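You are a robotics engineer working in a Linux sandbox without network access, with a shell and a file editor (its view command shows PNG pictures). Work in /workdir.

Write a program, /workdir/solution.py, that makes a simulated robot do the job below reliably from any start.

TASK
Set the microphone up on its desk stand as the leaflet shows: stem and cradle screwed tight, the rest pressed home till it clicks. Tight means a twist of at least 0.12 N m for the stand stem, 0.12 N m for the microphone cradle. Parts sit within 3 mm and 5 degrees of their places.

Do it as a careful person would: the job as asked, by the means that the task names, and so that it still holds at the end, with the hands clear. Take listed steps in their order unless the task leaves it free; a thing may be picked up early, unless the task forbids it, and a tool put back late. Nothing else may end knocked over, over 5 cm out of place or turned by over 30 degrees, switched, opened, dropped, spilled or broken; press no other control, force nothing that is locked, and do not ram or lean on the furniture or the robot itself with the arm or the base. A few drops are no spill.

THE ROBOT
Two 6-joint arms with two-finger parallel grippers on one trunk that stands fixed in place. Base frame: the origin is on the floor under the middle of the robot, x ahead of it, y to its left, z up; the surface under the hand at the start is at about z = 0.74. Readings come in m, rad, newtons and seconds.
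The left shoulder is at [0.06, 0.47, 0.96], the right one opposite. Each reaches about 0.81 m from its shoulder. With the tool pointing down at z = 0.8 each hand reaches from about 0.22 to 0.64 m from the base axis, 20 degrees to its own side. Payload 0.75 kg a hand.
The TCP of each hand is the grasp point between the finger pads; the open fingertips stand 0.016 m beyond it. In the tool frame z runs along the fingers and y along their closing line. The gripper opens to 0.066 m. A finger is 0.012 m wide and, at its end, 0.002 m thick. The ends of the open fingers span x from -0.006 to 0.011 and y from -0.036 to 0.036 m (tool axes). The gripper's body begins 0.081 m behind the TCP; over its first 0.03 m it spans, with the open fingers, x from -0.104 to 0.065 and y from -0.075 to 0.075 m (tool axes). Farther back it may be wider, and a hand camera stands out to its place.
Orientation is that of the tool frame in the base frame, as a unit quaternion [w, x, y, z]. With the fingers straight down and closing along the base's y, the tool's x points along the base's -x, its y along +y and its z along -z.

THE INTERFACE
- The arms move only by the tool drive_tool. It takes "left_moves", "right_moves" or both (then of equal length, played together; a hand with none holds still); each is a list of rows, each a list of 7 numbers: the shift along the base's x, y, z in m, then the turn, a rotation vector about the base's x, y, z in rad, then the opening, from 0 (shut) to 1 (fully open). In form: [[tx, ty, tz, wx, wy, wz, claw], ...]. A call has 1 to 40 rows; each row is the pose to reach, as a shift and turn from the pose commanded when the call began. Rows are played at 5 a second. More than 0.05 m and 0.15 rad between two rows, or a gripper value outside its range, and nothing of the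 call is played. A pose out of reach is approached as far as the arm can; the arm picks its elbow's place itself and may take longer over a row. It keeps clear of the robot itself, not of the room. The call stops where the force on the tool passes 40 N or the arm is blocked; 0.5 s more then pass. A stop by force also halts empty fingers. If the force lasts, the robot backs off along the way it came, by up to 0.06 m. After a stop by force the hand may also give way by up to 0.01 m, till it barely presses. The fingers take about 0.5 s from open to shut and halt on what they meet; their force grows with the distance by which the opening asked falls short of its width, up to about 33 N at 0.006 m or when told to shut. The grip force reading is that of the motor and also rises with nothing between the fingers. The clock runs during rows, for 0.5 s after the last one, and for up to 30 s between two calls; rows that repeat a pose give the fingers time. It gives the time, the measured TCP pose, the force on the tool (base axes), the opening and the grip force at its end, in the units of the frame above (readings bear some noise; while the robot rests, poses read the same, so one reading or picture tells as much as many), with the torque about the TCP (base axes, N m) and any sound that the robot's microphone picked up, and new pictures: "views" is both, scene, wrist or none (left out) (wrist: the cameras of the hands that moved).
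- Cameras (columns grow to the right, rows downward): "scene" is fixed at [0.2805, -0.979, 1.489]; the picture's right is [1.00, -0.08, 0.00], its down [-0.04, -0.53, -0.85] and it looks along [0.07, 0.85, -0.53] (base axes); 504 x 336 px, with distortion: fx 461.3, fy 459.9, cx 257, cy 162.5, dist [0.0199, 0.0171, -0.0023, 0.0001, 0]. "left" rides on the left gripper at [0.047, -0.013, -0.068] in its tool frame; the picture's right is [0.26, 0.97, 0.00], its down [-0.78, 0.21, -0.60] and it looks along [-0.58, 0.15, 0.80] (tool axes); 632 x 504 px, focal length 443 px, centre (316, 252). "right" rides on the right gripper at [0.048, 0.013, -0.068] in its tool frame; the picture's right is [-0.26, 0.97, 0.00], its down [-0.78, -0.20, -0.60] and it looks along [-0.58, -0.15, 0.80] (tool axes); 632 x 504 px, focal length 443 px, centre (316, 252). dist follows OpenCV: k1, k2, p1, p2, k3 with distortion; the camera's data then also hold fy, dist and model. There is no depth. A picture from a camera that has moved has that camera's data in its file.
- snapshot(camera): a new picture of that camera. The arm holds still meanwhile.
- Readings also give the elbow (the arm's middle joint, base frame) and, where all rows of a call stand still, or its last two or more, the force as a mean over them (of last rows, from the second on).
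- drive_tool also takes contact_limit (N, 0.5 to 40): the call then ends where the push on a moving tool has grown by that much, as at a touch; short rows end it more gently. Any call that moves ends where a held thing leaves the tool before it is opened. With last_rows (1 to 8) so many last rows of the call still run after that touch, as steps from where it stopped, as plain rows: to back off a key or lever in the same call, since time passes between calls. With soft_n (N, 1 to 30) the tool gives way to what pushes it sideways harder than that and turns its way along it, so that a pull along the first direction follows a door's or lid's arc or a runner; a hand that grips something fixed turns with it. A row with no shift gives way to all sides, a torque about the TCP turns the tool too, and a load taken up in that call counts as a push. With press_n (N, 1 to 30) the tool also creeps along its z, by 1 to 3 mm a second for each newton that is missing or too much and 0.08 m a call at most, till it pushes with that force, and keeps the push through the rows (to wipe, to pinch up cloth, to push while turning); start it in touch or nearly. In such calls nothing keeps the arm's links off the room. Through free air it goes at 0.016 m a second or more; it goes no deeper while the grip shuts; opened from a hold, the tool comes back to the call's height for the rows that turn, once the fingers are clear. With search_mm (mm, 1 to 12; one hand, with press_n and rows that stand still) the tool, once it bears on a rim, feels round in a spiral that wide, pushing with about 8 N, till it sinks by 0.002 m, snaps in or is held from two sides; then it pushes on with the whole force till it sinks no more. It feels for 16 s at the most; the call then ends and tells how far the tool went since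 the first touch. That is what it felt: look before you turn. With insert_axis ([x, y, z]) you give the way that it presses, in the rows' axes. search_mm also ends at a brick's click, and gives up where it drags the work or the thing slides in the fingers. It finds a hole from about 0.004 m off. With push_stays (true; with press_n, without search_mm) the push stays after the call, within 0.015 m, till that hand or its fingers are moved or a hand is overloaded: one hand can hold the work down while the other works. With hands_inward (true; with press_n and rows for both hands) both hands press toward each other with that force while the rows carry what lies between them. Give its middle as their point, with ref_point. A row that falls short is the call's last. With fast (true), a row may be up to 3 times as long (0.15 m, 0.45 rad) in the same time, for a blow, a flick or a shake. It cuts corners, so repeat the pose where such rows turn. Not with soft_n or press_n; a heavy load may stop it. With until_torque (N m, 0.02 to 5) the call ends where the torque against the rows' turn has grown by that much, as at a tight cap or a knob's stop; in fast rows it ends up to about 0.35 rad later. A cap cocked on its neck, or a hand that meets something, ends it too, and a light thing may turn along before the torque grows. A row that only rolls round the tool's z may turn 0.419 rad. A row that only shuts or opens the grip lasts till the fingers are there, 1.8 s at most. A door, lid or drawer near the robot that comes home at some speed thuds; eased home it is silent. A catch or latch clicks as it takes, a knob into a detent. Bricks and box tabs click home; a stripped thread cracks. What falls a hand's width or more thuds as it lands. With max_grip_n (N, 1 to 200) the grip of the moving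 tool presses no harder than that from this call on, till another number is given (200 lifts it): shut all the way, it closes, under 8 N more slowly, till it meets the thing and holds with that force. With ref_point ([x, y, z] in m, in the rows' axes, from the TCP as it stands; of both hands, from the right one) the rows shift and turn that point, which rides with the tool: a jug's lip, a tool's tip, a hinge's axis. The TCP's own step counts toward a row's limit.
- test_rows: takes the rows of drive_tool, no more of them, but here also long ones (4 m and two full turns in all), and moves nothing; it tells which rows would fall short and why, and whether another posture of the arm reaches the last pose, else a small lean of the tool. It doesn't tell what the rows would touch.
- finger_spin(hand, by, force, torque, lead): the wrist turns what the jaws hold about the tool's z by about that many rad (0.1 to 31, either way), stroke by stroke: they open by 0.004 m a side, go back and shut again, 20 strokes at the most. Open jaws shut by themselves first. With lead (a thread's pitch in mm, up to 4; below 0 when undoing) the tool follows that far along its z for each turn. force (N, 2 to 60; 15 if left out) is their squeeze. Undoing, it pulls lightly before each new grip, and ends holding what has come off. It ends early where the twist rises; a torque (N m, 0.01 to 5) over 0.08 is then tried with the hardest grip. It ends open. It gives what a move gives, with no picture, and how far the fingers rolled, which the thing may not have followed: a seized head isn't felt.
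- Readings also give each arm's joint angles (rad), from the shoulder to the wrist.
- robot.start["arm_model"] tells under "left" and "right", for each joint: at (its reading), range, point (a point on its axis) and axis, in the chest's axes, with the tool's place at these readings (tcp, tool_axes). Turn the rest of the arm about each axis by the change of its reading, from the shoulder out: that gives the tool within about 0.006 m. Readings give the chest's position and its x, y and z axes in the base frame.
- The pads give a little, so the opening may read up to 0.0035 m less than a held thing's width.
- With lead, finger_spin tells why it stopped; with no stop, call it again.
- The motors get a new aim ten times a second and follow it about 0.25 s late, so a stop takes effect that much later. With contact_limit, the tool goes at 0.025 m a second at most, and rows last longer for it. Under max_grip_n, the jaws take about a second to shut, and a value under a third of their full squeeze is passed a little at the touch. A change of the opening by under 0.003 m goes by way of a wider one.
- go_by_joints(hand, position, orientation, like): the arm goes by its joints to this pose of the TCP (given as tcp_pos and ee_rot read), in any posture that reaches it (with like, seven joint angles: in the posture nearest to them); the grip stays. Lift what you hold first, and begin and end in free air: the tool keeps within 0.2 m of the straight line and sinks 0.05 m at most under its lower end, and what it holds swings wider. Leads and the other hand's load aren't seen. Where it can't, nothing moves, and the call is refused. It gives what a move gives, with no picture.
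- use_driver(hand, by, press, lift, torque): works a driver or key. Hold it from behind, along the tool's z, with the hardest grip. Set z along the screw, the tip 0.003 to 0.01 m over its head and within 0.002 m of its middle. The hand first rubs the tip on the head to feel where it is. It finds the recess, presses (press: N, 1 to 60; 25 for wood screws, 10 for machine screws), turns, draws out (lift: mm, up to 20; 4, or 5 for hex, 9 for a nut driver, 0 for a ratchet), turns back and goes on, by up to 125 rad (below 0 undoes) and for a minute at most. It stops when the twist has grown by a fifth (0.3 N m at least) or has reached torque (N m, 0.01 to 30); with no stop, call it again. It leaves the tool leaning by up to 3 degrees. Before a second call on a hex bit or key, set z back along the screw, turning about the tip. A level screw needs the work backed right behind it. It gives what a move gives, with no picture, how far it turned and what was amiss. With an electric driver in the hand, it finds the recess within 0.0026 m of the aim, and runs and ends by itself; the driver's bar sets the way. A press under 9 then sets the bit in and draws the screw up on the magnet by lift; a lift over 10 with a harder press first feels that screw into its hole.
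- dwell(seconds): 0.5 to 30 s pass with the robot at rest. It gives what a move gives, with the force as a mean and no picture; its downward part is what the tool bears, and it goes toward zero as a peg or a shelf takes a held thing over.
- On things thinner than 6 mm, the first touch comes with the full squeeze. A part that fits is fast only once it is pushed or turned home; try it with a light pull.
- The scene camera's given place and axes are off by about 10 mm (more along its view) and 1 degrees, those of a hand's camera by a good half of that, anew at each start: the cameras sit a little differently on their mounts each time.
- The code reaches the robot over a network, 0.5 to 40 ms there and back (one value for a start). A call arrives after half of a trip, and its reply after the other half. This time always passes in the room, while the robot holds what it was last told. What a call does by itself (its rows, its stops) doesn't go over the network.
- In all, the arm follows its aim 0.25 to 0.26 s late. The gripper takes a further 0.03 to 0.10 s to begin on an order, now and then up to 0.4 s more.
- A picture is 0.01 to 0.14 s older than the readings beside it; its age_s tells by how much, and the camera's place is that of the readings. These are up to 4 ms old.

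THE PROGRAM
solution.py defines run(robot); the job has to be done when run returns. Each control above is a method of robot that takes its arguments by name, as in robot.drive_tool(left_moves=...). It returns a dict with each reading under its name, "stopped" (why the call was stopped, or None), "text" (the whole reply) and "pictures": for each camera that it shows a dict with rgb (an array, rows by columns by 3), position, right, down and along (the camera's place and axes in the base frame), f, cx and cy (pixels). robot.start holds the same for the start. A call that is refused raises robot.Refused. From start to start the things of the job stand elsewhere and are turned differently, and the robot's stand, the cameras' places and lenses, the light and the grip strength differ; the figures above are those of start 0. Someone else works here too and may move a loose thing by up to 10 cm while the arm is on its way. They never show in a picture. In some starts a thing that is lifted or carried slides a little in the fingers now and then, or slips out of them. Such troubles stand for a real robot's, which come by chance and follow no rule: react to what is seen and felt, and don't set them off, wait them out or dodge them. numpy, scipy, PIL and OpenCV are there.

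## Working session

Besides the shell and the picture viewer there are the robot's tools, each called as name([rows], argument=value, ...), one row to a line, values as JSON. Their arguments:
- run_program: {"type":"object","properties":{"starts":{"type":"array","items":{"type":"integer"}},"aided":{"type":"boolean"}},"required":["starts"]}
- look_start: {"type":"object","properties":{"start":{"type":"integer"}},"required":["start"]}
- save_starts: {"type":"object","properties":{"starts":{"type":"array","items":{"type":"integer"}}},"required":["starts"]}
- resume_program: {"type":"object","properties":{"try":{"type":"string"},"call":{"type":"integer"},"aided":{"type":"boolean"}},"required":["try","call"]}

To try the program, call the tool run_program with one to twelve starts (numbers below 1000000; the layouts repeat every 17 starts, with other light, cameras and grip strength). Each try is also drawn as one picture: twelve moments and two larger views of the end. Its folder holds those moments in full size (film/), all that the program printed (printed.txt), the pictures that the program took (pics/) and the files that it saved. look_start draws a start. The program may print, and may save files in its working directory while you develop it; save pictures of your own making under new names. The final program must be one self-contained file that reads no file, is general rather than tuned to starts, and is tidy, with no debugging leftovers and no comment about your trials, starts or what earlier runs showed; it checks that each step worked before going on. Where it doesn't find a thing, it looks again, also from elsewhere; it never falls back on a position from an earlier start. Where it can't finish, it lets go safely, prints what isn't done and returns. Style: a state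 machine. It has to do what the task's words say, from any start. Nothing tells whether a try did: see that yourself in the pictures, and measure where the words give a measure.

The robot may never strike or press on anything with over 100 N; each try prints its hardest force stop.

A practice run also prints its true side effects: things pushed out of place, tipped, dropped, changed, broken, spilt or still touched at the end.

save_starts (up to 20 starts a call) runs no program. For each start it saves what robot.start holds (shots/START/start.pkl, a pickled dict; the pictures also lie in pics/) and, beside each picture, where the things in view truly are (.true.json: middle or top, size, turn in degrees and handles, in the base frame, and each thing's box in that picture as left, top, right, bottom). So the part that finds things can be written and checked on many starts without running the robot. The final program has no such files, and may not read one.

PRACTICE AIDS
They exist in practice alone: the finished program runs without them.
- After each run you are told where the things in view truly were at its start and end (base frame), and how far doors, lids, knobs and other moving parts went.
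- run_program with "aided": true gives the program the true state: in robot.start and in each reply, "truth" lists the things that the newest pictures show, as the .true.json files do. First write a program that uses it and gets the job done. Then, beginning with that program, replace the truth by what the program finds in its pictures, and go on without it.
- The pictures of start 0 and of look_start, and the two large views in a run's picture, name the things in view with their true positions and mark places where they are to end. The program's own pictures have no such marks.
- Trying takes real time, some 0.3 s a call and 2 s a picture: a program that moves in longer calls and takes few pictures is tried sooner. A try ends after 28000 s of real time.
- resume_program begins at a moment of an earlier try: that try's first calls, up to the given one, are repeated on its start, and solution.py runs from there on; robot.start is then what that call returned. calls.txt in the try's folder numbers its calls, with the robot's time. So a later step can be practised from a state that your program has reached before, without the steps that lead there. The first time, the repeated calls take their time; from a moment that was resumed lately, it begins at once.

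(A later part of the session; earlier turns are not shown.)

View /workdir/m1.png

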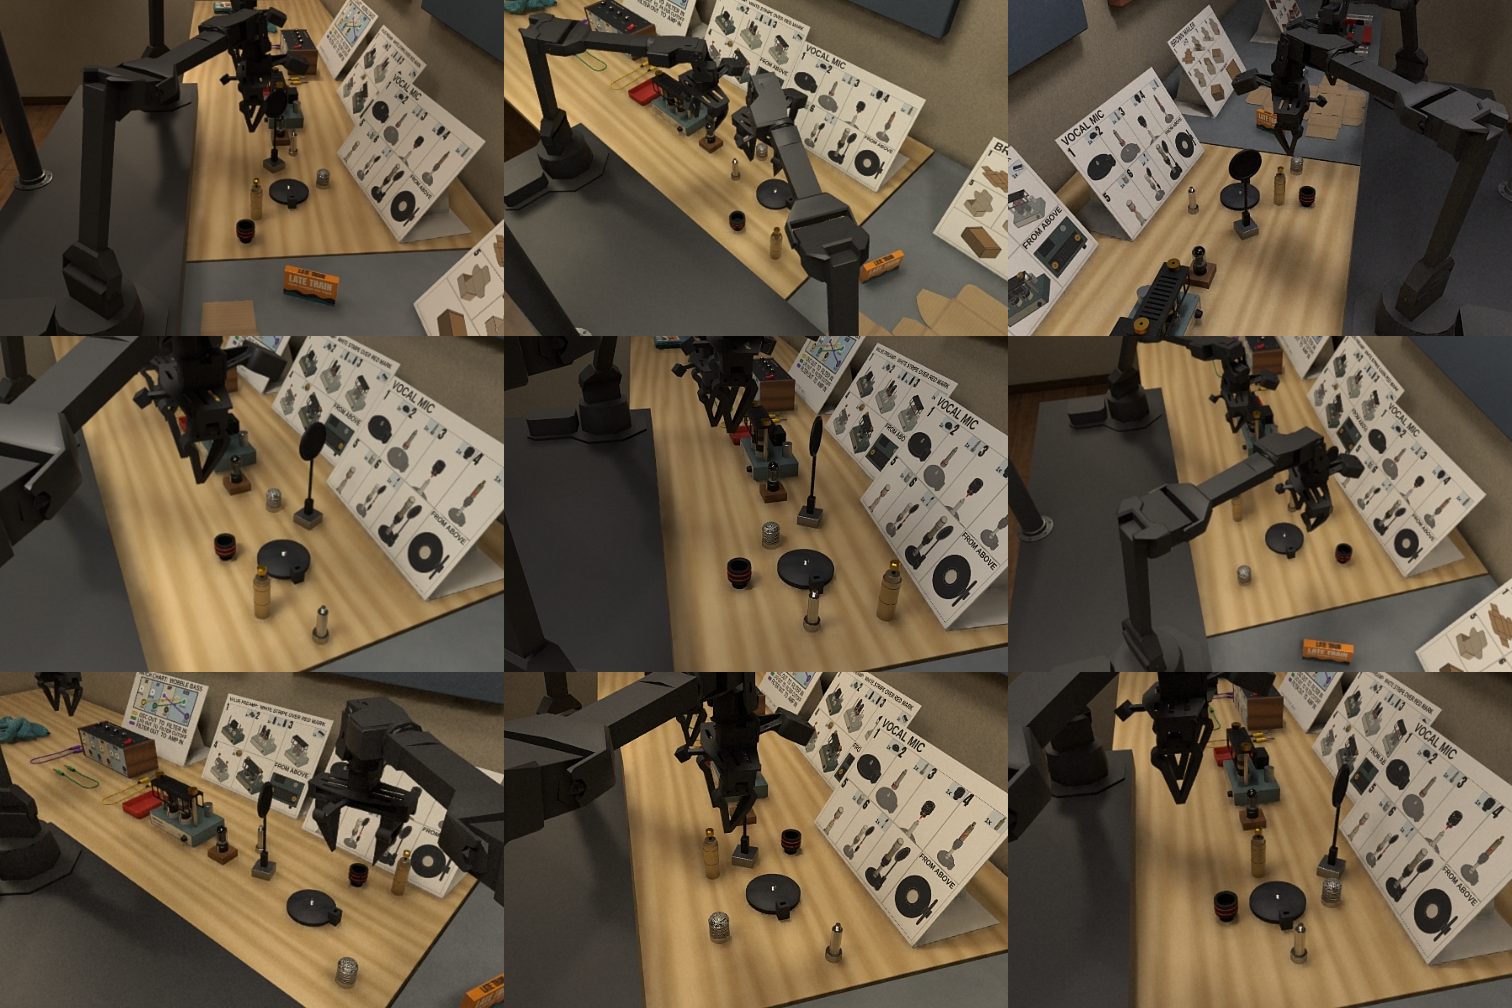

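View /workdir/m2.png

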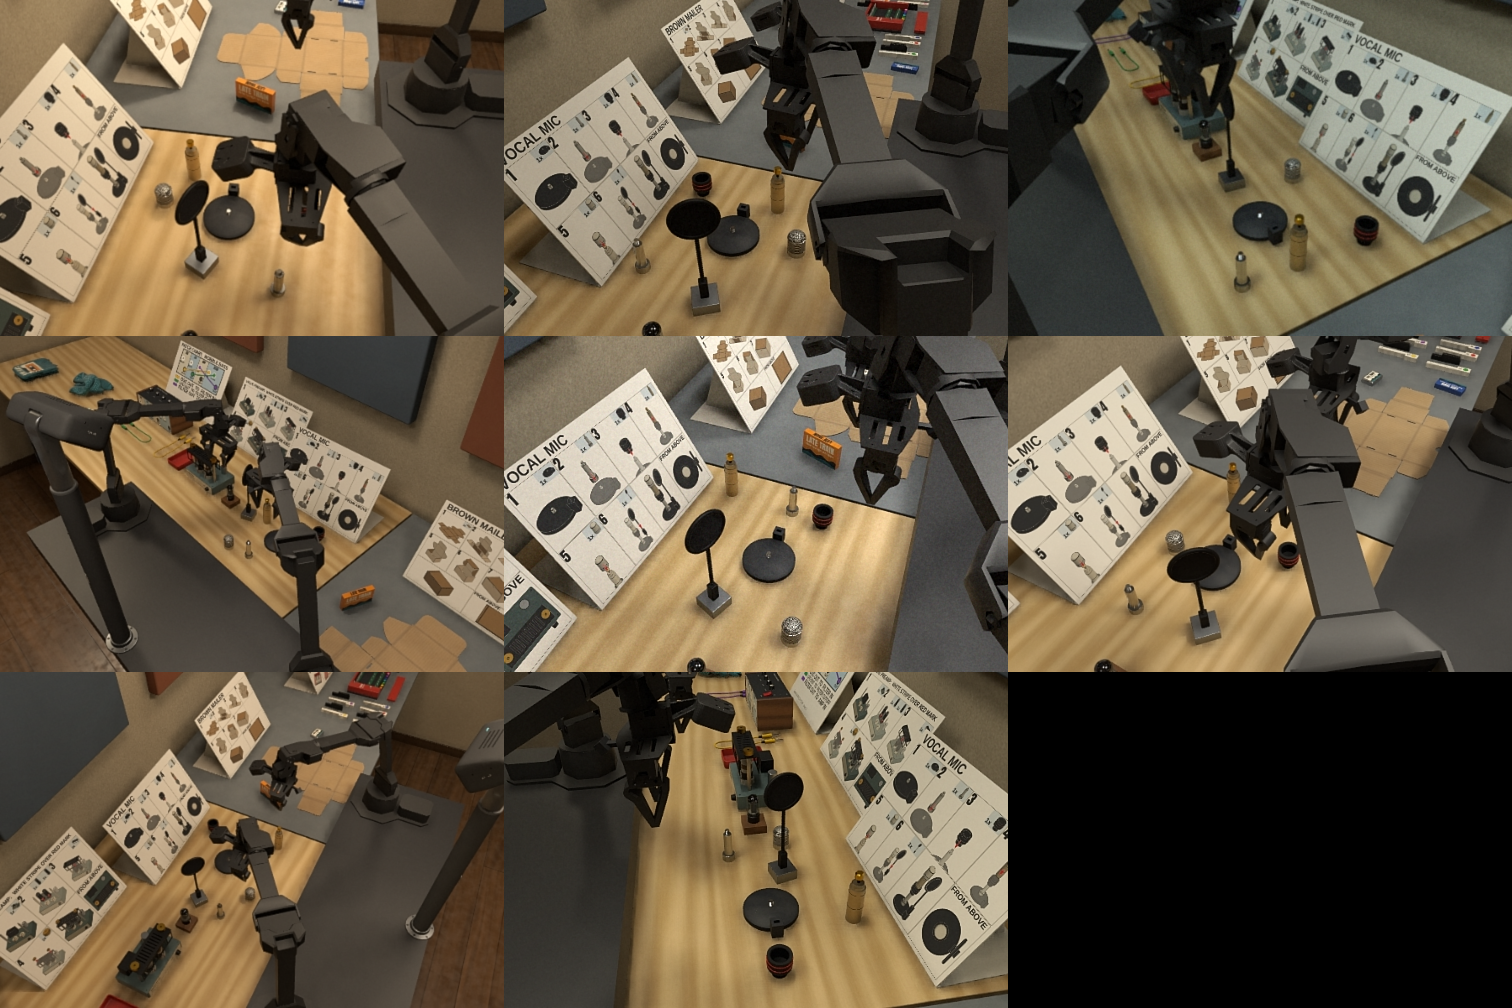

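```bash
cd /workdir; python3 -c "
from PIL import Image
import pickle
W=Image.new('RGB',(632*3,504*2))
for i,s in enumerate([2,4,11]):
    W.paste(Image.open(f'shots/{s}/pics/000_left.png'),(632*i,0))
    W.paste(Image.open(f'shots/{s}/pics/000_right.png'),(632*i,504))
W.save('m1.png')
import numpy as np
from scipy.spatial.transform import Rotation as Ro
for s in range(17):
    d=pickle.load(open(f'shots/{s}/start.pkl','rb'))
    print(s,d['left_tcp_pos'],d['left_ee_rot'],d['right_tcp_pos'],d['right_ee_rot'],d['chest position'],d['chest axes'][0], d['arm_model']['left']['point'][1])
    for h in ('left','right'):
        q=d[h+'_ee_rot'];R=Ro.from_quat([q[1],q[2],q[3],q[0]]).as_matrix()
        p=d['pictures'][h]
        print('    ',h,np.round(R.T@(p['position']-d[h+'_tcp_pos']),4),np.round(R.T@p['along'],3),np.round(R.T@p['right'],3),p['f'],p['cx'],p['cy'],p['rgb'].shape, [k for k in p if k in('dist','fy')])
"
```

```text
0 [0.3169, 0.1571, 1.0736] [-0.004, 0.001, 1.0, 0.007] [0.3289, -0.1279, 1.0567] [-0.004, -0.002, 1.0, -0.006] [-0.0, -0.0001, 0.96] [1.0, 0.0, 0.0] [0.06, 0.47, 0.0]
     left [ 0.0471 -0.0131 -0.0679] [-0.576  0.151  0.804] [0.255 0.967 0.001] 443.3 316.0 252.0 (504, 632, 3) []
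     right [ 0.0476  0.0122 -0.0688] [-0.575 -0.154  0.803] [-0.256  0.967  0.002] 443.3 316.0 252.0 (504, 632, 3) []
1 [0.3132, 0.1635, 1.036] [-0.004, 0.001, 1.0, 0.006] [0.2782, -0.0767, 1.0875] [-0.003, -0.004, 1.0, -0.005] [-0.0002, 0.0, 0.96] [1.0, 0.0004, 0.0] [0.06, 0.47, 0.0]
     left [ 0.0474 -0.012  -0.0681] [-0.576  0.153  0.803] [ 0.257  0.966 -0.001] 443.3 316.0 252.0 (504, 632, 3) []
     right [ 0.0474  0.0129 -0.0685] [-0.576 -0.153  0.803] [-0.255  0.967  0.001] 443.3 316.0 252.0 (504, 632, 3) []
2 [0.3294, 0.2575, 1.0711] [-0.005, 0.001, 1.0, 0.004] [0.2855, -0.0428, 1.0818] [-0.004, -0.003, 1.0, -0.008] [0.0, 0.0001, 0.96] [1.0, 0.0004, 0.0] [0.06, 0.47, 0.0]
     left [ 0.0472 -0.0135 -0.0678] [-0.577  0.153  0.803] [0.256 0.967 0.   ] 443.3 316.0 252.0 (504, 632, 3) []
     right [ 0.0477  0.0116 -0.069 ] [-0.577 -0.153  0.802] [-0.257  0.966 -0.   ] 443.3 316.0 252.0 (504, 632, 3) []
3 [0.3295, 0.125, 1.0359] [-0.005, 0.001, 1.0, 0.005] [0.2946, -0.1955, 1.1078] [-0.004, -0.002, 1.0, -0.006] [-0.0002, 0.0, 0.9599] [1.0, 0.0, 0.0] [0.06, 0.47, 0.0]
     left [ 0.0476 -0.0119 -0.0677] [-0.577  0.152  0.802] [0.255 0.967 0.   ] 443.3 316.0 252.0 (504, 632, 3) []
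     right [ 0.0471  0.0132 -0.0687] [-0.576 -0.153  0.803] [-0.256  0.967  0.001] 443.3 316.0 252.0 (504, 632, 3) []
4 [0.2878, 0.0113, 1.0346] [-0.003, 0.002, 1.0, 0.008] [0.2952, -0.1952, 1.1061] [-0.004, -0.001, 1.0, -0.005] [-0.0002, 0.0001, 0.9602] [1.0, 0.0, 0.0] [0.06, 0.47, 0.0]
     left [ 0.0471 -0.0122 -0.0681] [-0.575  0.152  0.804] [ 0.255  0.967 -0.   ] 443.3 316.0 252.0 (504, 632, 3) []
     right [ 0.0472  0.0126 -0.0686] [-0.575 -0.154  0.803] [-0.256  0.967  0.002] 443.3 316.0 252.0 (504, 632, 3) []
5 [0.3455, 0.0708, 1.0349] [-0.005, 0.002, 1.0, 0.007] [0.4271, -0.2963, 1.0359] [-0.007, -0.001, 1.0, -0.004] [0.0, -0.0, 0.96] [1.0, 0.0, 0.0] [0.06, 0.47, 0.0]
     left [ 0.0474 -0.0131 -0.0677] [-0.577  0.152  0.803] [0.255 0.967 0.   ] 443.3 316.0 252.0 (504, 632, 3) []
     right [ 0.0478  0.0122 -0.0685] [-0.576 -0.153  0.803] [-0.256  0.967 -0.   ] 443.3 316.0 252.0 (504, 632, 3) []
6 [0.3287, 0.7148, 1.0657] [-0.011, -0.002, 1.0, -0.01] [0.3194, -0.151, 1.0368] [-0.005, -0.002, 1.0, -0.004] [-0.0001, 0.0001, 0.9601] [1.0, 0.0, 0.0] [0.06, 0.47, 0.0]
     left [ 0.0469 -0.0128 -0.0676] [-0.579  0.152  0.801] [0.254 0.967 0.001] 443.3 316.0 252.0 (504, 632, 3) []
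     right [ 0.0474  0.0121 -0.0687] [-0.577 -0.155  0.802] [-0.257  0.966  0.002] 443.3 316.0 252.0 (504, 632, 3) []
7 [0.3195, 0.1507, 1.0362] [-0.005, 0.001, 1.0, 0.005] [0.3262, -0.1342, 1.0359] [-0.004, -0.002, 1.0, -0.006] [-0.0001, -0.0, 0.9599] [1.0, 0.0, 0.0] [0.06, 0.47, 0.0]
     left [ 0.0476 -0.0125 -0.0681] [-0.577  0.154  0.802] [ 0.255  0.967 -0.002] 443.3 316.0 252.0 (504, 632, 3) []
     right [ 0.0475  0.0129 -0.0685] [-0.576 -0.152  0.803] [-0.257  0.967 -0.001] 443.3 316.0 252.0 (504, 632, 3) []
8 [0.3202, 0.1499, 1.036] [-0.005, 0.002, 1.0, 0.007] [0.2729, -0.0946, 1.1021] [-0.003, -0.002, 1.0, -0.006] [0.0, -0.0001, 0.9601] [1.0, 0.0, 0.0] [0.06, 0.47, 0.0]
     left [ 0.0467 -0.0132 -0.0677] [-0.576  0.154  0.803] [ 0.257  0.966 -0.   ] 443.3 316.0 252.0 (504, 632, 3) []
     right [ 0.0474  0.0121 -0.0691] [-0.575 -0.152  0.804] [-0.256  0.967  0.   ] 443.3 316.0 252.0 (504, 632, 3) []
9 [0.3473, 0.0601, 1.0345] [-0.006, 0.003, 1.0, 0.006] [0.3849, -0.3069, 1.0945] [-0.006, -0.002, 1.0, -0.003] [-0.0, -0.0001, 0.9601] [1.0, 0.0, 0.0] [0.06, 0.47, 0.0]
     left [ 0.0474 -0.0123 -0.0679] [-0.576  0.154  0.803] [0.258 0.966 0.   ] 443.3 316.0 252.0 (504, 632, 3) []
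     right [ 0.047   0.0129 -0.0684] [-0.576 -0.154  0.803] [-0.256  0.967  0.002] 443.3 316.0 252.0 (504, 632, 3) []
10 [0.2833, 0.0541, 1.0823] [-0.004, 0.002, 1.0, 0.008] [0.3059, -0.1768, 1.0617] [-0.005, -0.001, 1.0, -0.006] [0.0002, 0.0001, 0.9601] [1.0, 0.0, 0.0] [0.06, 0.47, 0.0]
     left [ 0.0478 -0.0129 -0.0678] [-0.577  0.151  0.803] [0.256 0.967 0.002] 443.3 316.0 252.0 (504, 632, 3) []
     right [ 0.0479  0.0126 -0.0684] [-0.577 -0.154  0.802] [-0.256  0.967  0.001] 443.3 316.0 252.0 (504, 632, 3) []
11 [0.3497, 0.0415, 1.0344] [-0.005, 0.003, 1.0, 0.007] [0.2867, -0.2076, 1.1209] [-0.004, -0.001, 1.0, -0.006] [0.0001, -0.0001, 0.96] [1.0, 0.0004, 0.0] [0.06, 0.47, 0.0]
     left [ 0.048  -0.0122 -0.0678] [-0.575  0.152  0.804] [0.255 0.967 0.   ] 443.3 316.0 252.0 (504, 632, 3) []
     right [ 0.0478  0.0129 -0.0685] [-0.576 -0.153  0.803] [-0.257  0.966  0.   ] 443.3 316.0 252.0 (504, 632, 3) []
12 [0.3445, 0.2347, 1.0586] [-0.007, 0.001, 1.0, 0.004] [0.2801, -0.0674, 1.0868] [-0.003, -0.002, 1.0, -0.007] [-0.0, 0.0, 0.96] [1.0, 0.0, 0.0] [0.06, 0.47, 0.0]
     left [ 0.0478 -0.0126 -0.0675] [-0.577  0.154  0.802] [ 0.256  0.967 -0.001] 443.3 316.0 252.0 (504, 632, 3) []
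     right [ 0.0478  0.0126 -0.0683] [-0.576 -0.152  0.803] [-0.256  0.967 -0.001] 443.3 316.0 252.0 (504, 632, 3) []
13 [0.2662, 0.1137, 1.0988] [-0.004, 0.002, 1.0, 0.007] [0.3256, -0.1354, 1.0359] [-0.005, -0.002, 1.0, -0.005] [0.0001, -0.0, 0.9601] [1.0, 0.0, 0.0] [0.06, 0.47, 0.0]
     left [ 0.0481 -0.0132 -0.068 ] [-0.578  0.152  0.802] [0.256 0.967 0.   ] 443.3 316.0 252.0 (504, 632, 3) []
     right [ 0.0478  0.0128 -0.0685] [-0.576 -0.156  0.803] [-0.258  0.966  0.002] 443.3 316.0 252.0 (504, 632, 3) []
14 [0.3064, 0.1772, 1.0651] [-0.004, 0.001, 1.0, 0.005] [0.3408, -0.0912, 1.0353] [-0.004, -0.002, 1.0, -0.006] [-0.0001, 0.0, 0.9599] [1.0, 0.0, 0.0] [0.06, 0.47, 0.0]
     left [ 0.0478 -0.0122 -0.0676] [-0.579  0.154  0.801] [ 0.256  0.967 -0.002] 443.3 316.0 252.0 (504, 632, 3) []
     right [ 0.0475  0.0132 -0.0686] [-0.577 -0.153  0.802] [-0.258  0.966 -0.001] 443.3 316.0 252.0 (504, 632, 3) []
15 [0.3161, 0.1576, 1.0362] [-0.004, 0.002, 1.0, 0.006] [0.3288, -0.1278, 1.0574] [-0.003, -0.002, 1.0, -0.005] [0.0001, 0.0001, 0.96] [1.0, 0.0, 0.0] [0.06, 0.47, 0.0]
     left [ 0.0474 -0.0118 -0.0679] [-0.577  0.153  0.802] [ 0.255  0.967 -0.   ] 443.3 316.0 252.0 (504, 632, 3) []
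     right [ 0.0473  0.0132 -0.0689] [-0.575 -0.155  0.803] [-0.259  0.966  0.001] 443.3 316.0 252.0 (504, 632, 3) []
16 [0.3085, 0.1722, 1.0726] [-0.005, 0.002, 1.0, 0.004] [0.2652, -0.1142, 1.0742] [-0.004, -0.002, 1.0, -0.006] [0.0, -0.0001, 0.9602] [1.0, 0.0, 0.0] [0.06, 0.47, 0.0]
     left [ 0.0482 -0.013  -0.0679] [-0.577  0.153  0.802] [0.257 0.966 0.001] 443.3 316.0 252.0 (504, 632, 3) []
     right [ 0.0484  0.013  -0.0682] [-0.578 -0.154  0.801] [-0.256  0.967  0.001] 443.3 316.0 252.0 (504, 632, 3) []
```

View /workdir/m1.png

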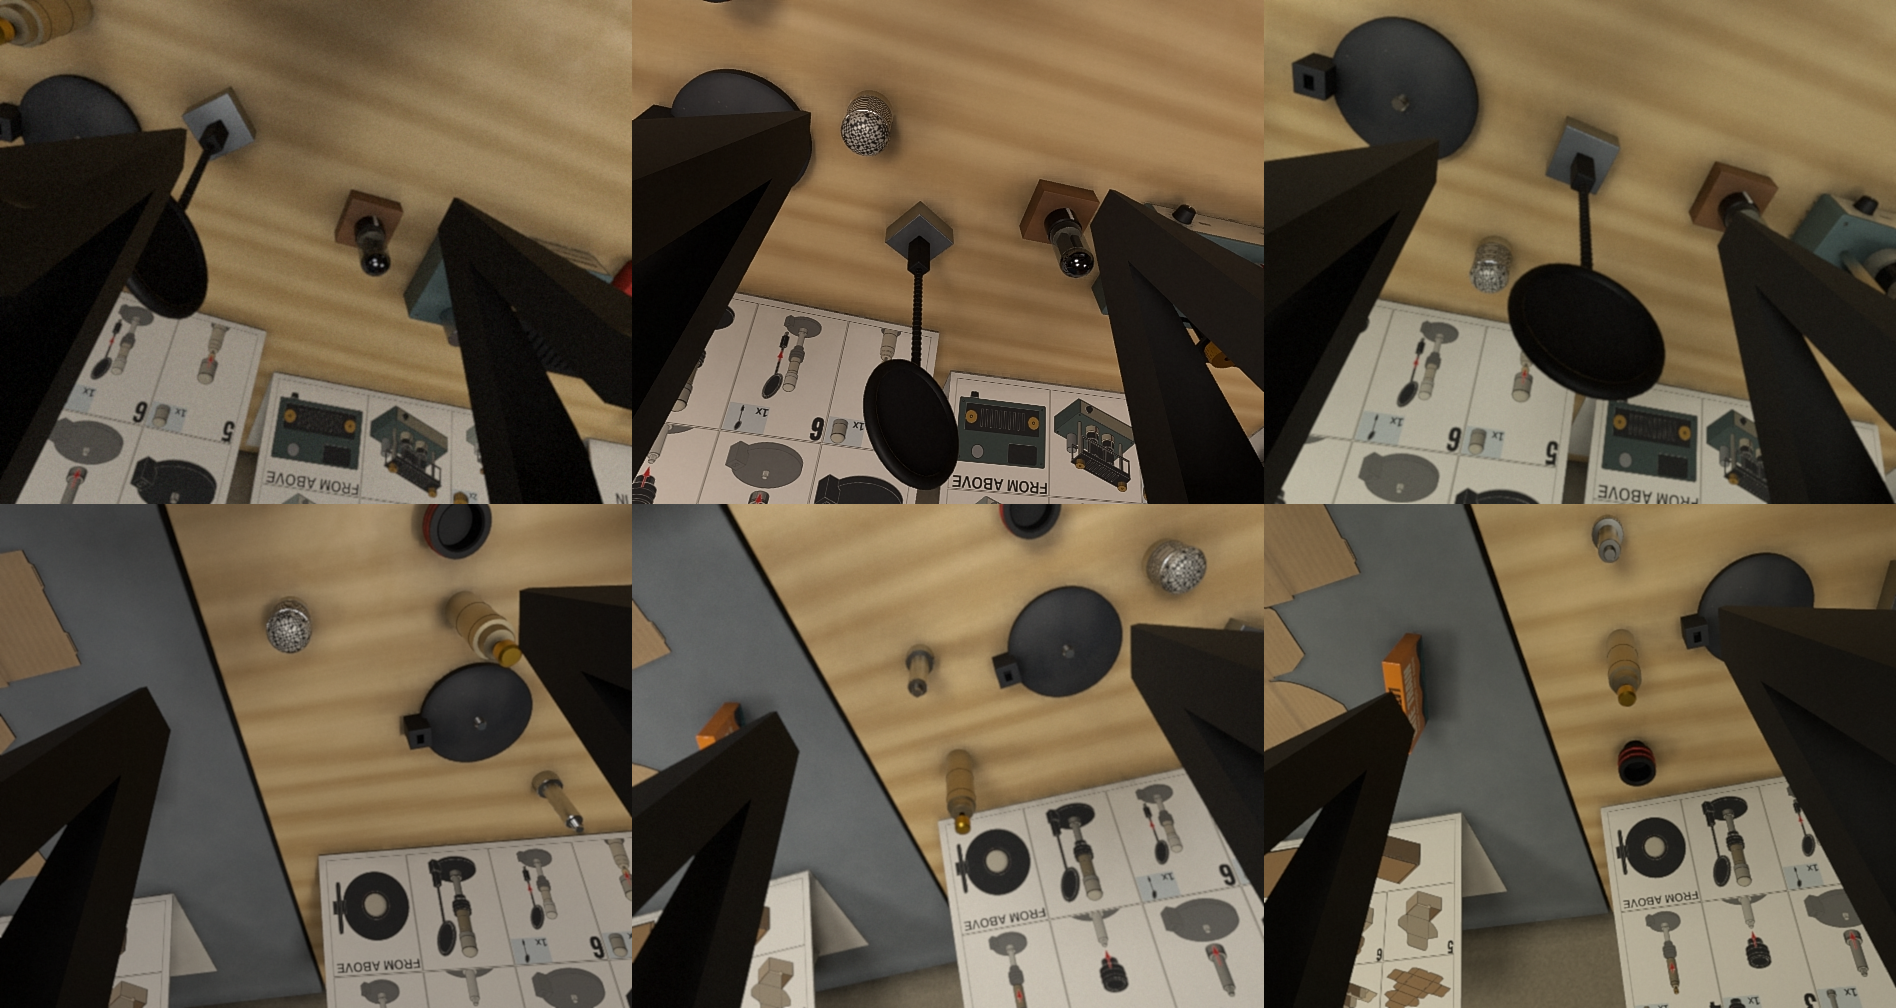

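look_start(start=13)

```text
clock: 0.0
left_tcp_pos: [0.2662, 0.1137, 1.0988]
left_ee_rot: [-0.004, 0.002, 1.0, 0.007]
left_wrist_force: [0.4, 0.5, -0.2]
left_wrist_torque: [-0.03, -0.03, 0.0]
left_gripper_width: 0.066
left_finger_force: 0.0
left_joint angles: [1.047, 0.208, 0.0, 1.169, 0.0, 1.778, 1.042]
left_elbow: [0.1199, 0.3659, 1.241]
right_tcp_pos: [0.3256, -0.1354, 1.0359]
right_ee_rot: [-0.005, -0.002, 1.0, -0.005]
right_wrist_force: [-0.7, 0.1, 0.5]
right_wrist_torque: [-0.02, 0.02, -0.01]
right_gripper_width: 0.066
right_finger_force: 0.1
right_joint angles: [0.899, 0.244, 0.0, 1.33, 0.002, 1.583, 0.895]
right_elbow: [0.1409, -0.3679, 1.2368]
chest position: [0.0001, -0.0, 0.9601]
chest axes: [[1.0, 0.0, 0.0], [0.0, 1.0, 0.0], [0.0, 0.0, 1.0]]
pictures: runs/002_start13/pics/000_scene.png, runs/002_start13/pics/000_right.png, runs/002_start13/pics/000_left.png
```

View /workdir/runs/002_start13/pics/000_scene.png

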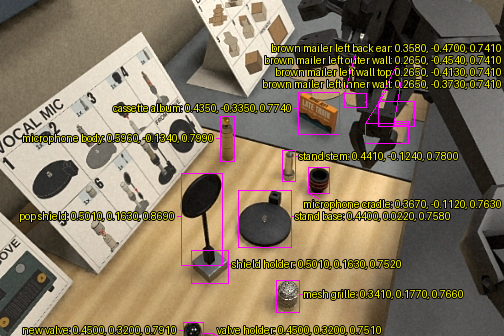

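```bash
mkdir -p /workdir/dev; cd /workdir; cat > dev/base.py <<'E'
import numpy as np, cv2, pickle, time
from scipy.spatial.transform import Rotation as Ro
np.set_printoptions(precision=4, suppress=True, linewidth=160)
def q2R(q): return Ro.from_quat([q[1],q[2],q[3],q[0]]).as_matrix()
def R2q(R):
    q=Ro.from_matrix(R).as_quat(); return [q[3],q[0],q[1],q[2]]
def rv(v): return Ro.from_rotvec(v).as_matrix()
def logR(R): return Ro.from_matrix(R).as_rotvec()
DOWN=np.diag([-1.,1.,-1.])
def Rz(a): return rv([0,0,a])
def toolR(heading,tilt,roll=0.):
    "tool leaning by tilt toward heading, rolled about its z"
    return Rz(heading)@rv([0,-tilt,0])@DOWN@Rz(roll)
SH={'left':np.array([0.06,0.47,0.96]),'right':np.array([0.06,-0.47,0.96])}
LOG=[]
class Arm:
    def __init__(s,robot,h):
        s.r=robot;s.h=h;s.last=robot.start;s.g=1.0
        s.cp=s.p.copy();s.cR=s.R.copy()
    @property
    def p(s): return np.array(s.last[s.h+'_tcp_pos'])
    @property
    def R(s): return q2R(s.last[s.h+'_ee_rot'])
    @property
    def q(s): return np.array(s.last[s.h+'_joint angles'])
    @property
    def F(s): return np.array(s.last[s.h+'_wrist_force'])
    @property
    def T(s): return np.array(s.last[s.h+'_wrist_torque'])
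    @property
    def w(s): return s.last[s.h+'_gripper_width']
    def rows(s,rows,**k):
        s.last=s.r.drive_tool(**{s.h+'_moves':[[float(x) for x in r] for r in rows]},**k)
        s.keep()
        return s.last
    def keep(s):
        LOG.append({k:v for k,v in s.last.items()})
    def rel(s,d,w=(0,0,0),g=None,step=0.03,hold=0,**k):
        d=np.array(d,float);w=np.array(w,float)
        if g is not None: s.g=g
        n=int(max(1,np.ceil(np.linalg.norm(d)/step),np.ceil(np.linalg.norm(w)/0.14)))
        rows=[[*(d*(i+1)/n),*(w*(i+1)/n),s.g] for i in range(n)]
        rows+= [rows[-1]]*hold
        return s.rows(rows,**k)
    def go(s,p,R=None,g=None,it=1,**k):
        R=s.R if R is None else R
        for i in range(it):
            r=s.rel(np.array(p)-s.p,logR(R@s.R.T),g,**(k if i==it-1 else {}))
            if r['stopped']: print('STOP',r['stopped'])
        print(s.h,'go',np.array(p),'err',s.p-p,np.degrees(logR(s.R@R.T)),'q',s.q)
        return r
    def snap(s,cam=None):
        r=s.r.snapshot(camera=cam or s.h)
        LOG.append(dict(r,_last={k:v for k,v in s.last.items() if k not in('pictures','truth')}))
        return r
def dump(name='log.pkl'):
    pickle.dump(LOG,open(name,'wb'))
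def truth(robot):
    t=robot.start['truth']
    return {x['name']:x for x in t}
E
cat > dev/e1.py <<'E'
def run(robot):
    print(robot.start.keys()); print(robot.start.get('truth'))
    A=Arm(robot,'right');B=Arm(robot,'left')
    B.go([0.25,0.40,1.12],toolR(-0.3,0))
    A.go([0.40,-0.10,1.08],toolR(0.2,0.2))
    r=A.snap(); print(r.keys()); print(r['text'])
    A.go([0.55,-0.08,1.05],toolR(0.3,0.45))
    A.snap()
    A.go([0.58,0.0,1.03],toolR(0.3,0.45))
    A.snap()
    A.go([0.58,-0.10,0.98],toolR(0.2,0.45))
    A.snap()
    A.go([0.40,-0.02,0.93],toolR(0.2,0.0),it=2)
    A.snap()
    A.snap('scene')
    A.go([0.42,0.0,0.84],toolR(0.2,0.0),it=2)
    A.snap()
    A.go([0.40,-0.02,0.95],toolR(0.2,0.0))
    A.go([0.40,-0.124,0.88],toolR(0.0,0.0),it=2)
    A.snap()
    A.go([0.365,-0.112,0.83],toolR(0.0,0.0),it=2)
    A.snap()
    r=A.rel([0,0,0.05],g=0.0,views='wrist')
    print(r['text'])
    dump()
E
cat dev/base.py dev/e1.py > solution.py
```

```text
(no output)
```

run_program(starts=[13], aided=true)

```text
start 13: the program ran to its end; ended at 19 s after 24 calls; force stops 0; side effects: none; picture: runs/003_start13/film.png
truly, at the start (base frame, m): stand stem middle [0.441, -0.124, 0.78], turned -164.0 degrees; microphone cradle middle [0.367, -0.112, 0.763], turned 107.0 degrees; microphone body middle [0.596, -0.134, 0.799], turned -121.0 degrees; mesh grille middle [0.341, 0.177, 0.766], turned 114.0 degrees; pop shield middle [0.501, 0.163, 0.869], turned -22.0 degrees; cassette album middle [0.435, -0.335, 0.774], turned -22.0 degrees; stand base middle [0.44, 0.022, 0.758], turned -90.0 degrees; brown mailer left inner wall middle [0.265, -0.373, 0.741], turned to 0.0 degrees (shut 90.0, open 0.0); brown mailer left wall top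 middle [0.265, -0.413, 0.741], turned to 0.0 degrees (shut 90.0, open 0.0); new valve middle [0.45, 0.32, 0.791], turned -90.0 degrees; shield holder middle [0.501, 0.163, 0.752], turned -22.0 degrees; brown mailer left outer wall middle [0.265, -0.454, 0.741], turned to -0.0 degrees (shut 90.0, open 0.0); brown mailer left back ear middle [0.358, -0.47, 0.741], turned to 0.0 degrees (shut 90.0, open 0.0); valve holder middle [0.45, 0.32, 0.751], turned -90.0 degrees
truly, at the end (base frame, m): stand stem middle [0.441, -0.124, 0.78], turned -164.0 degrees; microphone cradle middle [0.367, -0.112, 0.763], turned 107.0 degrees; microphone body middle [0.596, -0.134, 0.799], turned -121.0 degrees; mesh grille middle [0.341, 0.177, 0.766], turned 114.0 degrees; pop shield middle [0.501, 0.163, 0.869], turned -22.0 degrees; stand base middle [0.44, 0.022, 0.758], turned -90.0 degrees; cassette album middle [0.435, -0.335, 0.774], turned -22.0 degrees; brown mailer left inner wall middle [0.265, -0.373, 0.741], turned to 0.0 degrees (shut 90.0, open 0.0); brown mailer left wall top middle [0.265, -0.413, 0.741], turned to 0.0 degrees (shut 90.0, open 0.0); shield holder middle [0.501, 0.163, 0.752], turned -22.0 degrees; valve guard middle [0.456, 0.495, 0.859], turned -90.0 degrees; brown mailer left outer wall middle [0.265, -0.454, 0.741], turned to -0.0 degrees (shut 90.0, open 0.0); brown mailer left back ear middle [0.358, -0.47, 0.741], turned to 0.0 degrees (shut 90.0, open 0.0); new valve middle [0.45, 0.32, 0.791], turned -90.0 degrees; preamp gain knob middle [0.413, 0.431, 0.764], turned to -140.0 degrees (shut -140.0, open 140.0); brown mailer left front ear middle [0.172, -0.47, 0.741], turned to -0.0 degrees (shut 90.0, open 0.0)
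truly, parts that move: brown mailer left inner wall turns from 90 (shut) to 0 (open) degrees: 0 at the start, 0 to 0 on the way, 0 at the end; brown mailer left wall top turns from 90 (shut) to 0 (open) degrees: 0 at the start, 0 to 0 on the way, 0 at the end; brown mailer left outer wall turns from 90 (shut) to 0 (open) degrees: -0 at the start, -0 to -0 on the way, -0 at the end; brown mailer left back ear turns from 90 (shut) to 0 (open) degrees: 0 at the start, 0 to 0 on the way, 0 at the end; preamp gain knob turns from -140 (shut) to 140 (open) degrees: -140 at the start, -140 to -140 on the way, -140 at the end; brown mailer left lid wing turns from 90 (shut) to 0 (open) degrees: 0 at the start, 0 to 0 on the way, 0 at the end; brown mailer left front ear turns from 90 (shut) to 0 (open) degrees: -0 at the start, -0 to -0 on the way, -0 at the end
dles': [[0.354, -0.451, 0.741]], 'moves': 'turns', 'axis': [1.0, 0.0, 0.0], 'pivot': [0.36, -0.495, 0.741], 'now': 0.0, 'shut_open': [90.0, 0.0]}, {'name': 'valve holder', 'centre': [0.45, 0.32, 0.751], 'size': [0.056, 0.056, 0.022], 'yaw': -90.0, 'tilt': 0, 'foot_top_z': [0.74, 0.762]}]
left go [0.25 0.4  1.12] err [-0.0002 -0.0004  0.0045] [-0.7589  0.3465  0.1669] q [ 0.34  -0.489  0.     1.82   0.014  1.813  0.047]
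right go [ 0.4  -0.1   1.08] err [-0.0029  0.0009  0.0002] [0.1625 0.5128 0.2175] q [ 0.88   0.426  0.     0.918 -0.115  1.646  0.658]
dict_keys(['stopped', 'text', 'taken', 'truth', 'pictures'])
taken
right go [ 0.55 -0.08  1.05] err [-0.0037 -0.002   0.    ] [ 0.4026  0.3588 -0.0847] q [ 0.728  0.876  0.     0.271 -0.173  1.583  0.393]
right go [0.58 0.   1.03] err [-0.0343 -0.0825  0.015 ] [ 0.0857  0.7888 -0.0262] q [ 0.728  0.878  0.     0.283 -0.173  1.581  0.393]
right go [ 0.58 -0.1   0.98] err [ 0.0003  0.0013 -0.0105] [-0.7731  0.5105 -0.0829] q [ 0.684  0.864  0.     0.569 -0.215  1.326  0.494]
right go [ 0.4  -0.02  0.93] err [-0.0017 -0.0013  0.004 ] [ 0.3307  0.1484 -0.3231] q [0.923 0.833 0.    0.688 0.005 1.621 0.726]
right go [0.42 0.   0.84] err [ 0.001   0.0009 -0.001 ] [-0.0114  0.114   0.4749] q [0.916 1.091 0.    0.503 0.002 1.55  0.707]
right go [ 0.4  -0.02  0.95] err [ 0.0031  0.0009 -0.0193] [-1.3686  1.0144 -0.095 ] q [ 0.92   0.918  0.     0.534 -0.002  1.719  0.721]
right go [ 0.4   -0.124  0.88 ] err [-0.0002 -0.001   0.008 ] [ 0.6875 -0.6875  0.    ] q [0.794 0.515 0.    1.41  0.    1.199 0.792]
right go [ 0.365 -0.112  0.83 ] err [ 0.0002 -0.0008 -0.0003] [ 0.     -0.1146 -0.2292] q [0.864 0.565 0.    1.536 0.    1.04  0.867]
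clock: 18.8
left_tcp_pos: [0.2486, 0.4, 1.1239]
left_ee_rot: [-0.003, 0.15, 0.989, -0.007]
left_wrist_force: [1.9, -0.2, 1.6]
left_wrist_torque: [-0.01, -0.02, 0.03]
left_gripper_width: 0.066
left_finger_force: 0.2
left_joint angles: [0.34, -0.494, 0.0, 1.824, 0.014, 1.813, 0.044]
left_elbow: [-0.024, 0.5, 1.2519]
right_tcp_pos: [0.3613, -0.1171, 0.8602]
right_ee_rot: [-0.011, 0.003, 1.0, -0.014]
right_wrist_force: [0.6, 1.0, -4.1]
right_wrist_torque: [0.17, -0.04, -0.01]
right_gripper_width: 0.0
right_finger_force: 18.2
right_joint angles: [0.864, 0.522, 0.0, 1.499, 0.0, 1.155, 0.869]
right_elbow: [0.1908, -0.3171, 1.1901]
right joints allow a turn about the tool's z of: [2.094, -3.84]
chest position: [0.0001, -0.0, 0.9601]
chest axes: [[1.0, 0.0, 0.0], [0.0, 1.0, 0.0], [0.0, 0.0, 1.0]]
```

```bash
cd /workdir; ls runs/003_start13 runs/003_start13/pics runs/003_start13/film; cat runs/003_start13/calls.txt | cut -c1-250; cat > mont.py <<'E'
import sys
from PIL import Image, ImageDraw
def mont(files,out,cols=3,scale=1.0,rot=0):
    ims=[Image.open(f).convert('RGB') for f in files]
    if rot: ims=[i.rotate(rot) for i in ims]
    w=int(max(i.width for i in ims)*scale);h=int(max(i.height for i in ims)*scale)
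    rows=(len(ims)+cols-1)//cols
    W=Image.new('RGB',(w*cols,h*rows))
    for k,(i,f) in enumerate(zip(ims,files)):
        i=i.resize((int(i.width*scale),int(i.height*scale)),Image.LANCZOS)
        ImageDraw.Draw(i).text((3,3),'/'.join(f.split('/')[-3:]),fill=(0,255,0))
        W.paste(i,(w*(k%cols),h*(k//cols)))
    W.save(out)
if __name__=='__main__':
    mont(sys.argv[5:],sys.argv[1],int(sys.argv[2]),float(sys.argv[3]),int(sys.argv[4]))
E
python3 mont.py m1.png 3 1 180 $(ls runs/003_start13/pics/*right.png | tail -n +2)
```

```text
runs/003_start13:
calls.txt
film
film.png
log.pkl
pics
printed.txt
solution.py

runs/003_start13/film:
00_0s.png
01_0s.png
02_6s.png
03_6s.png
04_6s.png
05_11s.png
06_11s.png
07_16s.png
08_16s.png
09_16s.png
10_19s.png
11_19s.png

runs/003_start13/pics:
000_left.json
000_left.png
000_right.json
000_right.png
000_scene.json
000_scene.png
003_right.json
003_right.png
006_right.json
006_right.png
008_right.json
008_right.png
010_right.json
010_right.png
013_right.json
013_right.png
014_scene.json
014_scene.png
017_right.json
017_right.png
022_right.json
022_right.png
025_right.json
025_right.png
026_right.json
026_right.png
1 2.8 s drive_tool
2 4.1 s drive_tool
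3 4.1 s snapshot
4 6.0 s drive_tool
5 6.0 s snapshot
6 6.7 s drive_tool
7 6.7 s snapshot
8 7.9 s drive_tool
9 8.0 s snapshot
10 9.9 s drive_tool
11 10.6 s drive_tool
12 10.6 s snapshot
13 10.6 s snapshot
14 11.9 s drive_tool
15 12.7 s drive_tool
16 12.7 s snapshot
17 14.0 s drive_tool
18 15.3 s drive_tool
19 16.0 s drive_tool
20 16.0 s snapshot
21 17.1 s drive_tool
22 17.9 s drive_tool
23 17.9 s snapshot
24 18.8 s drive_tool
```

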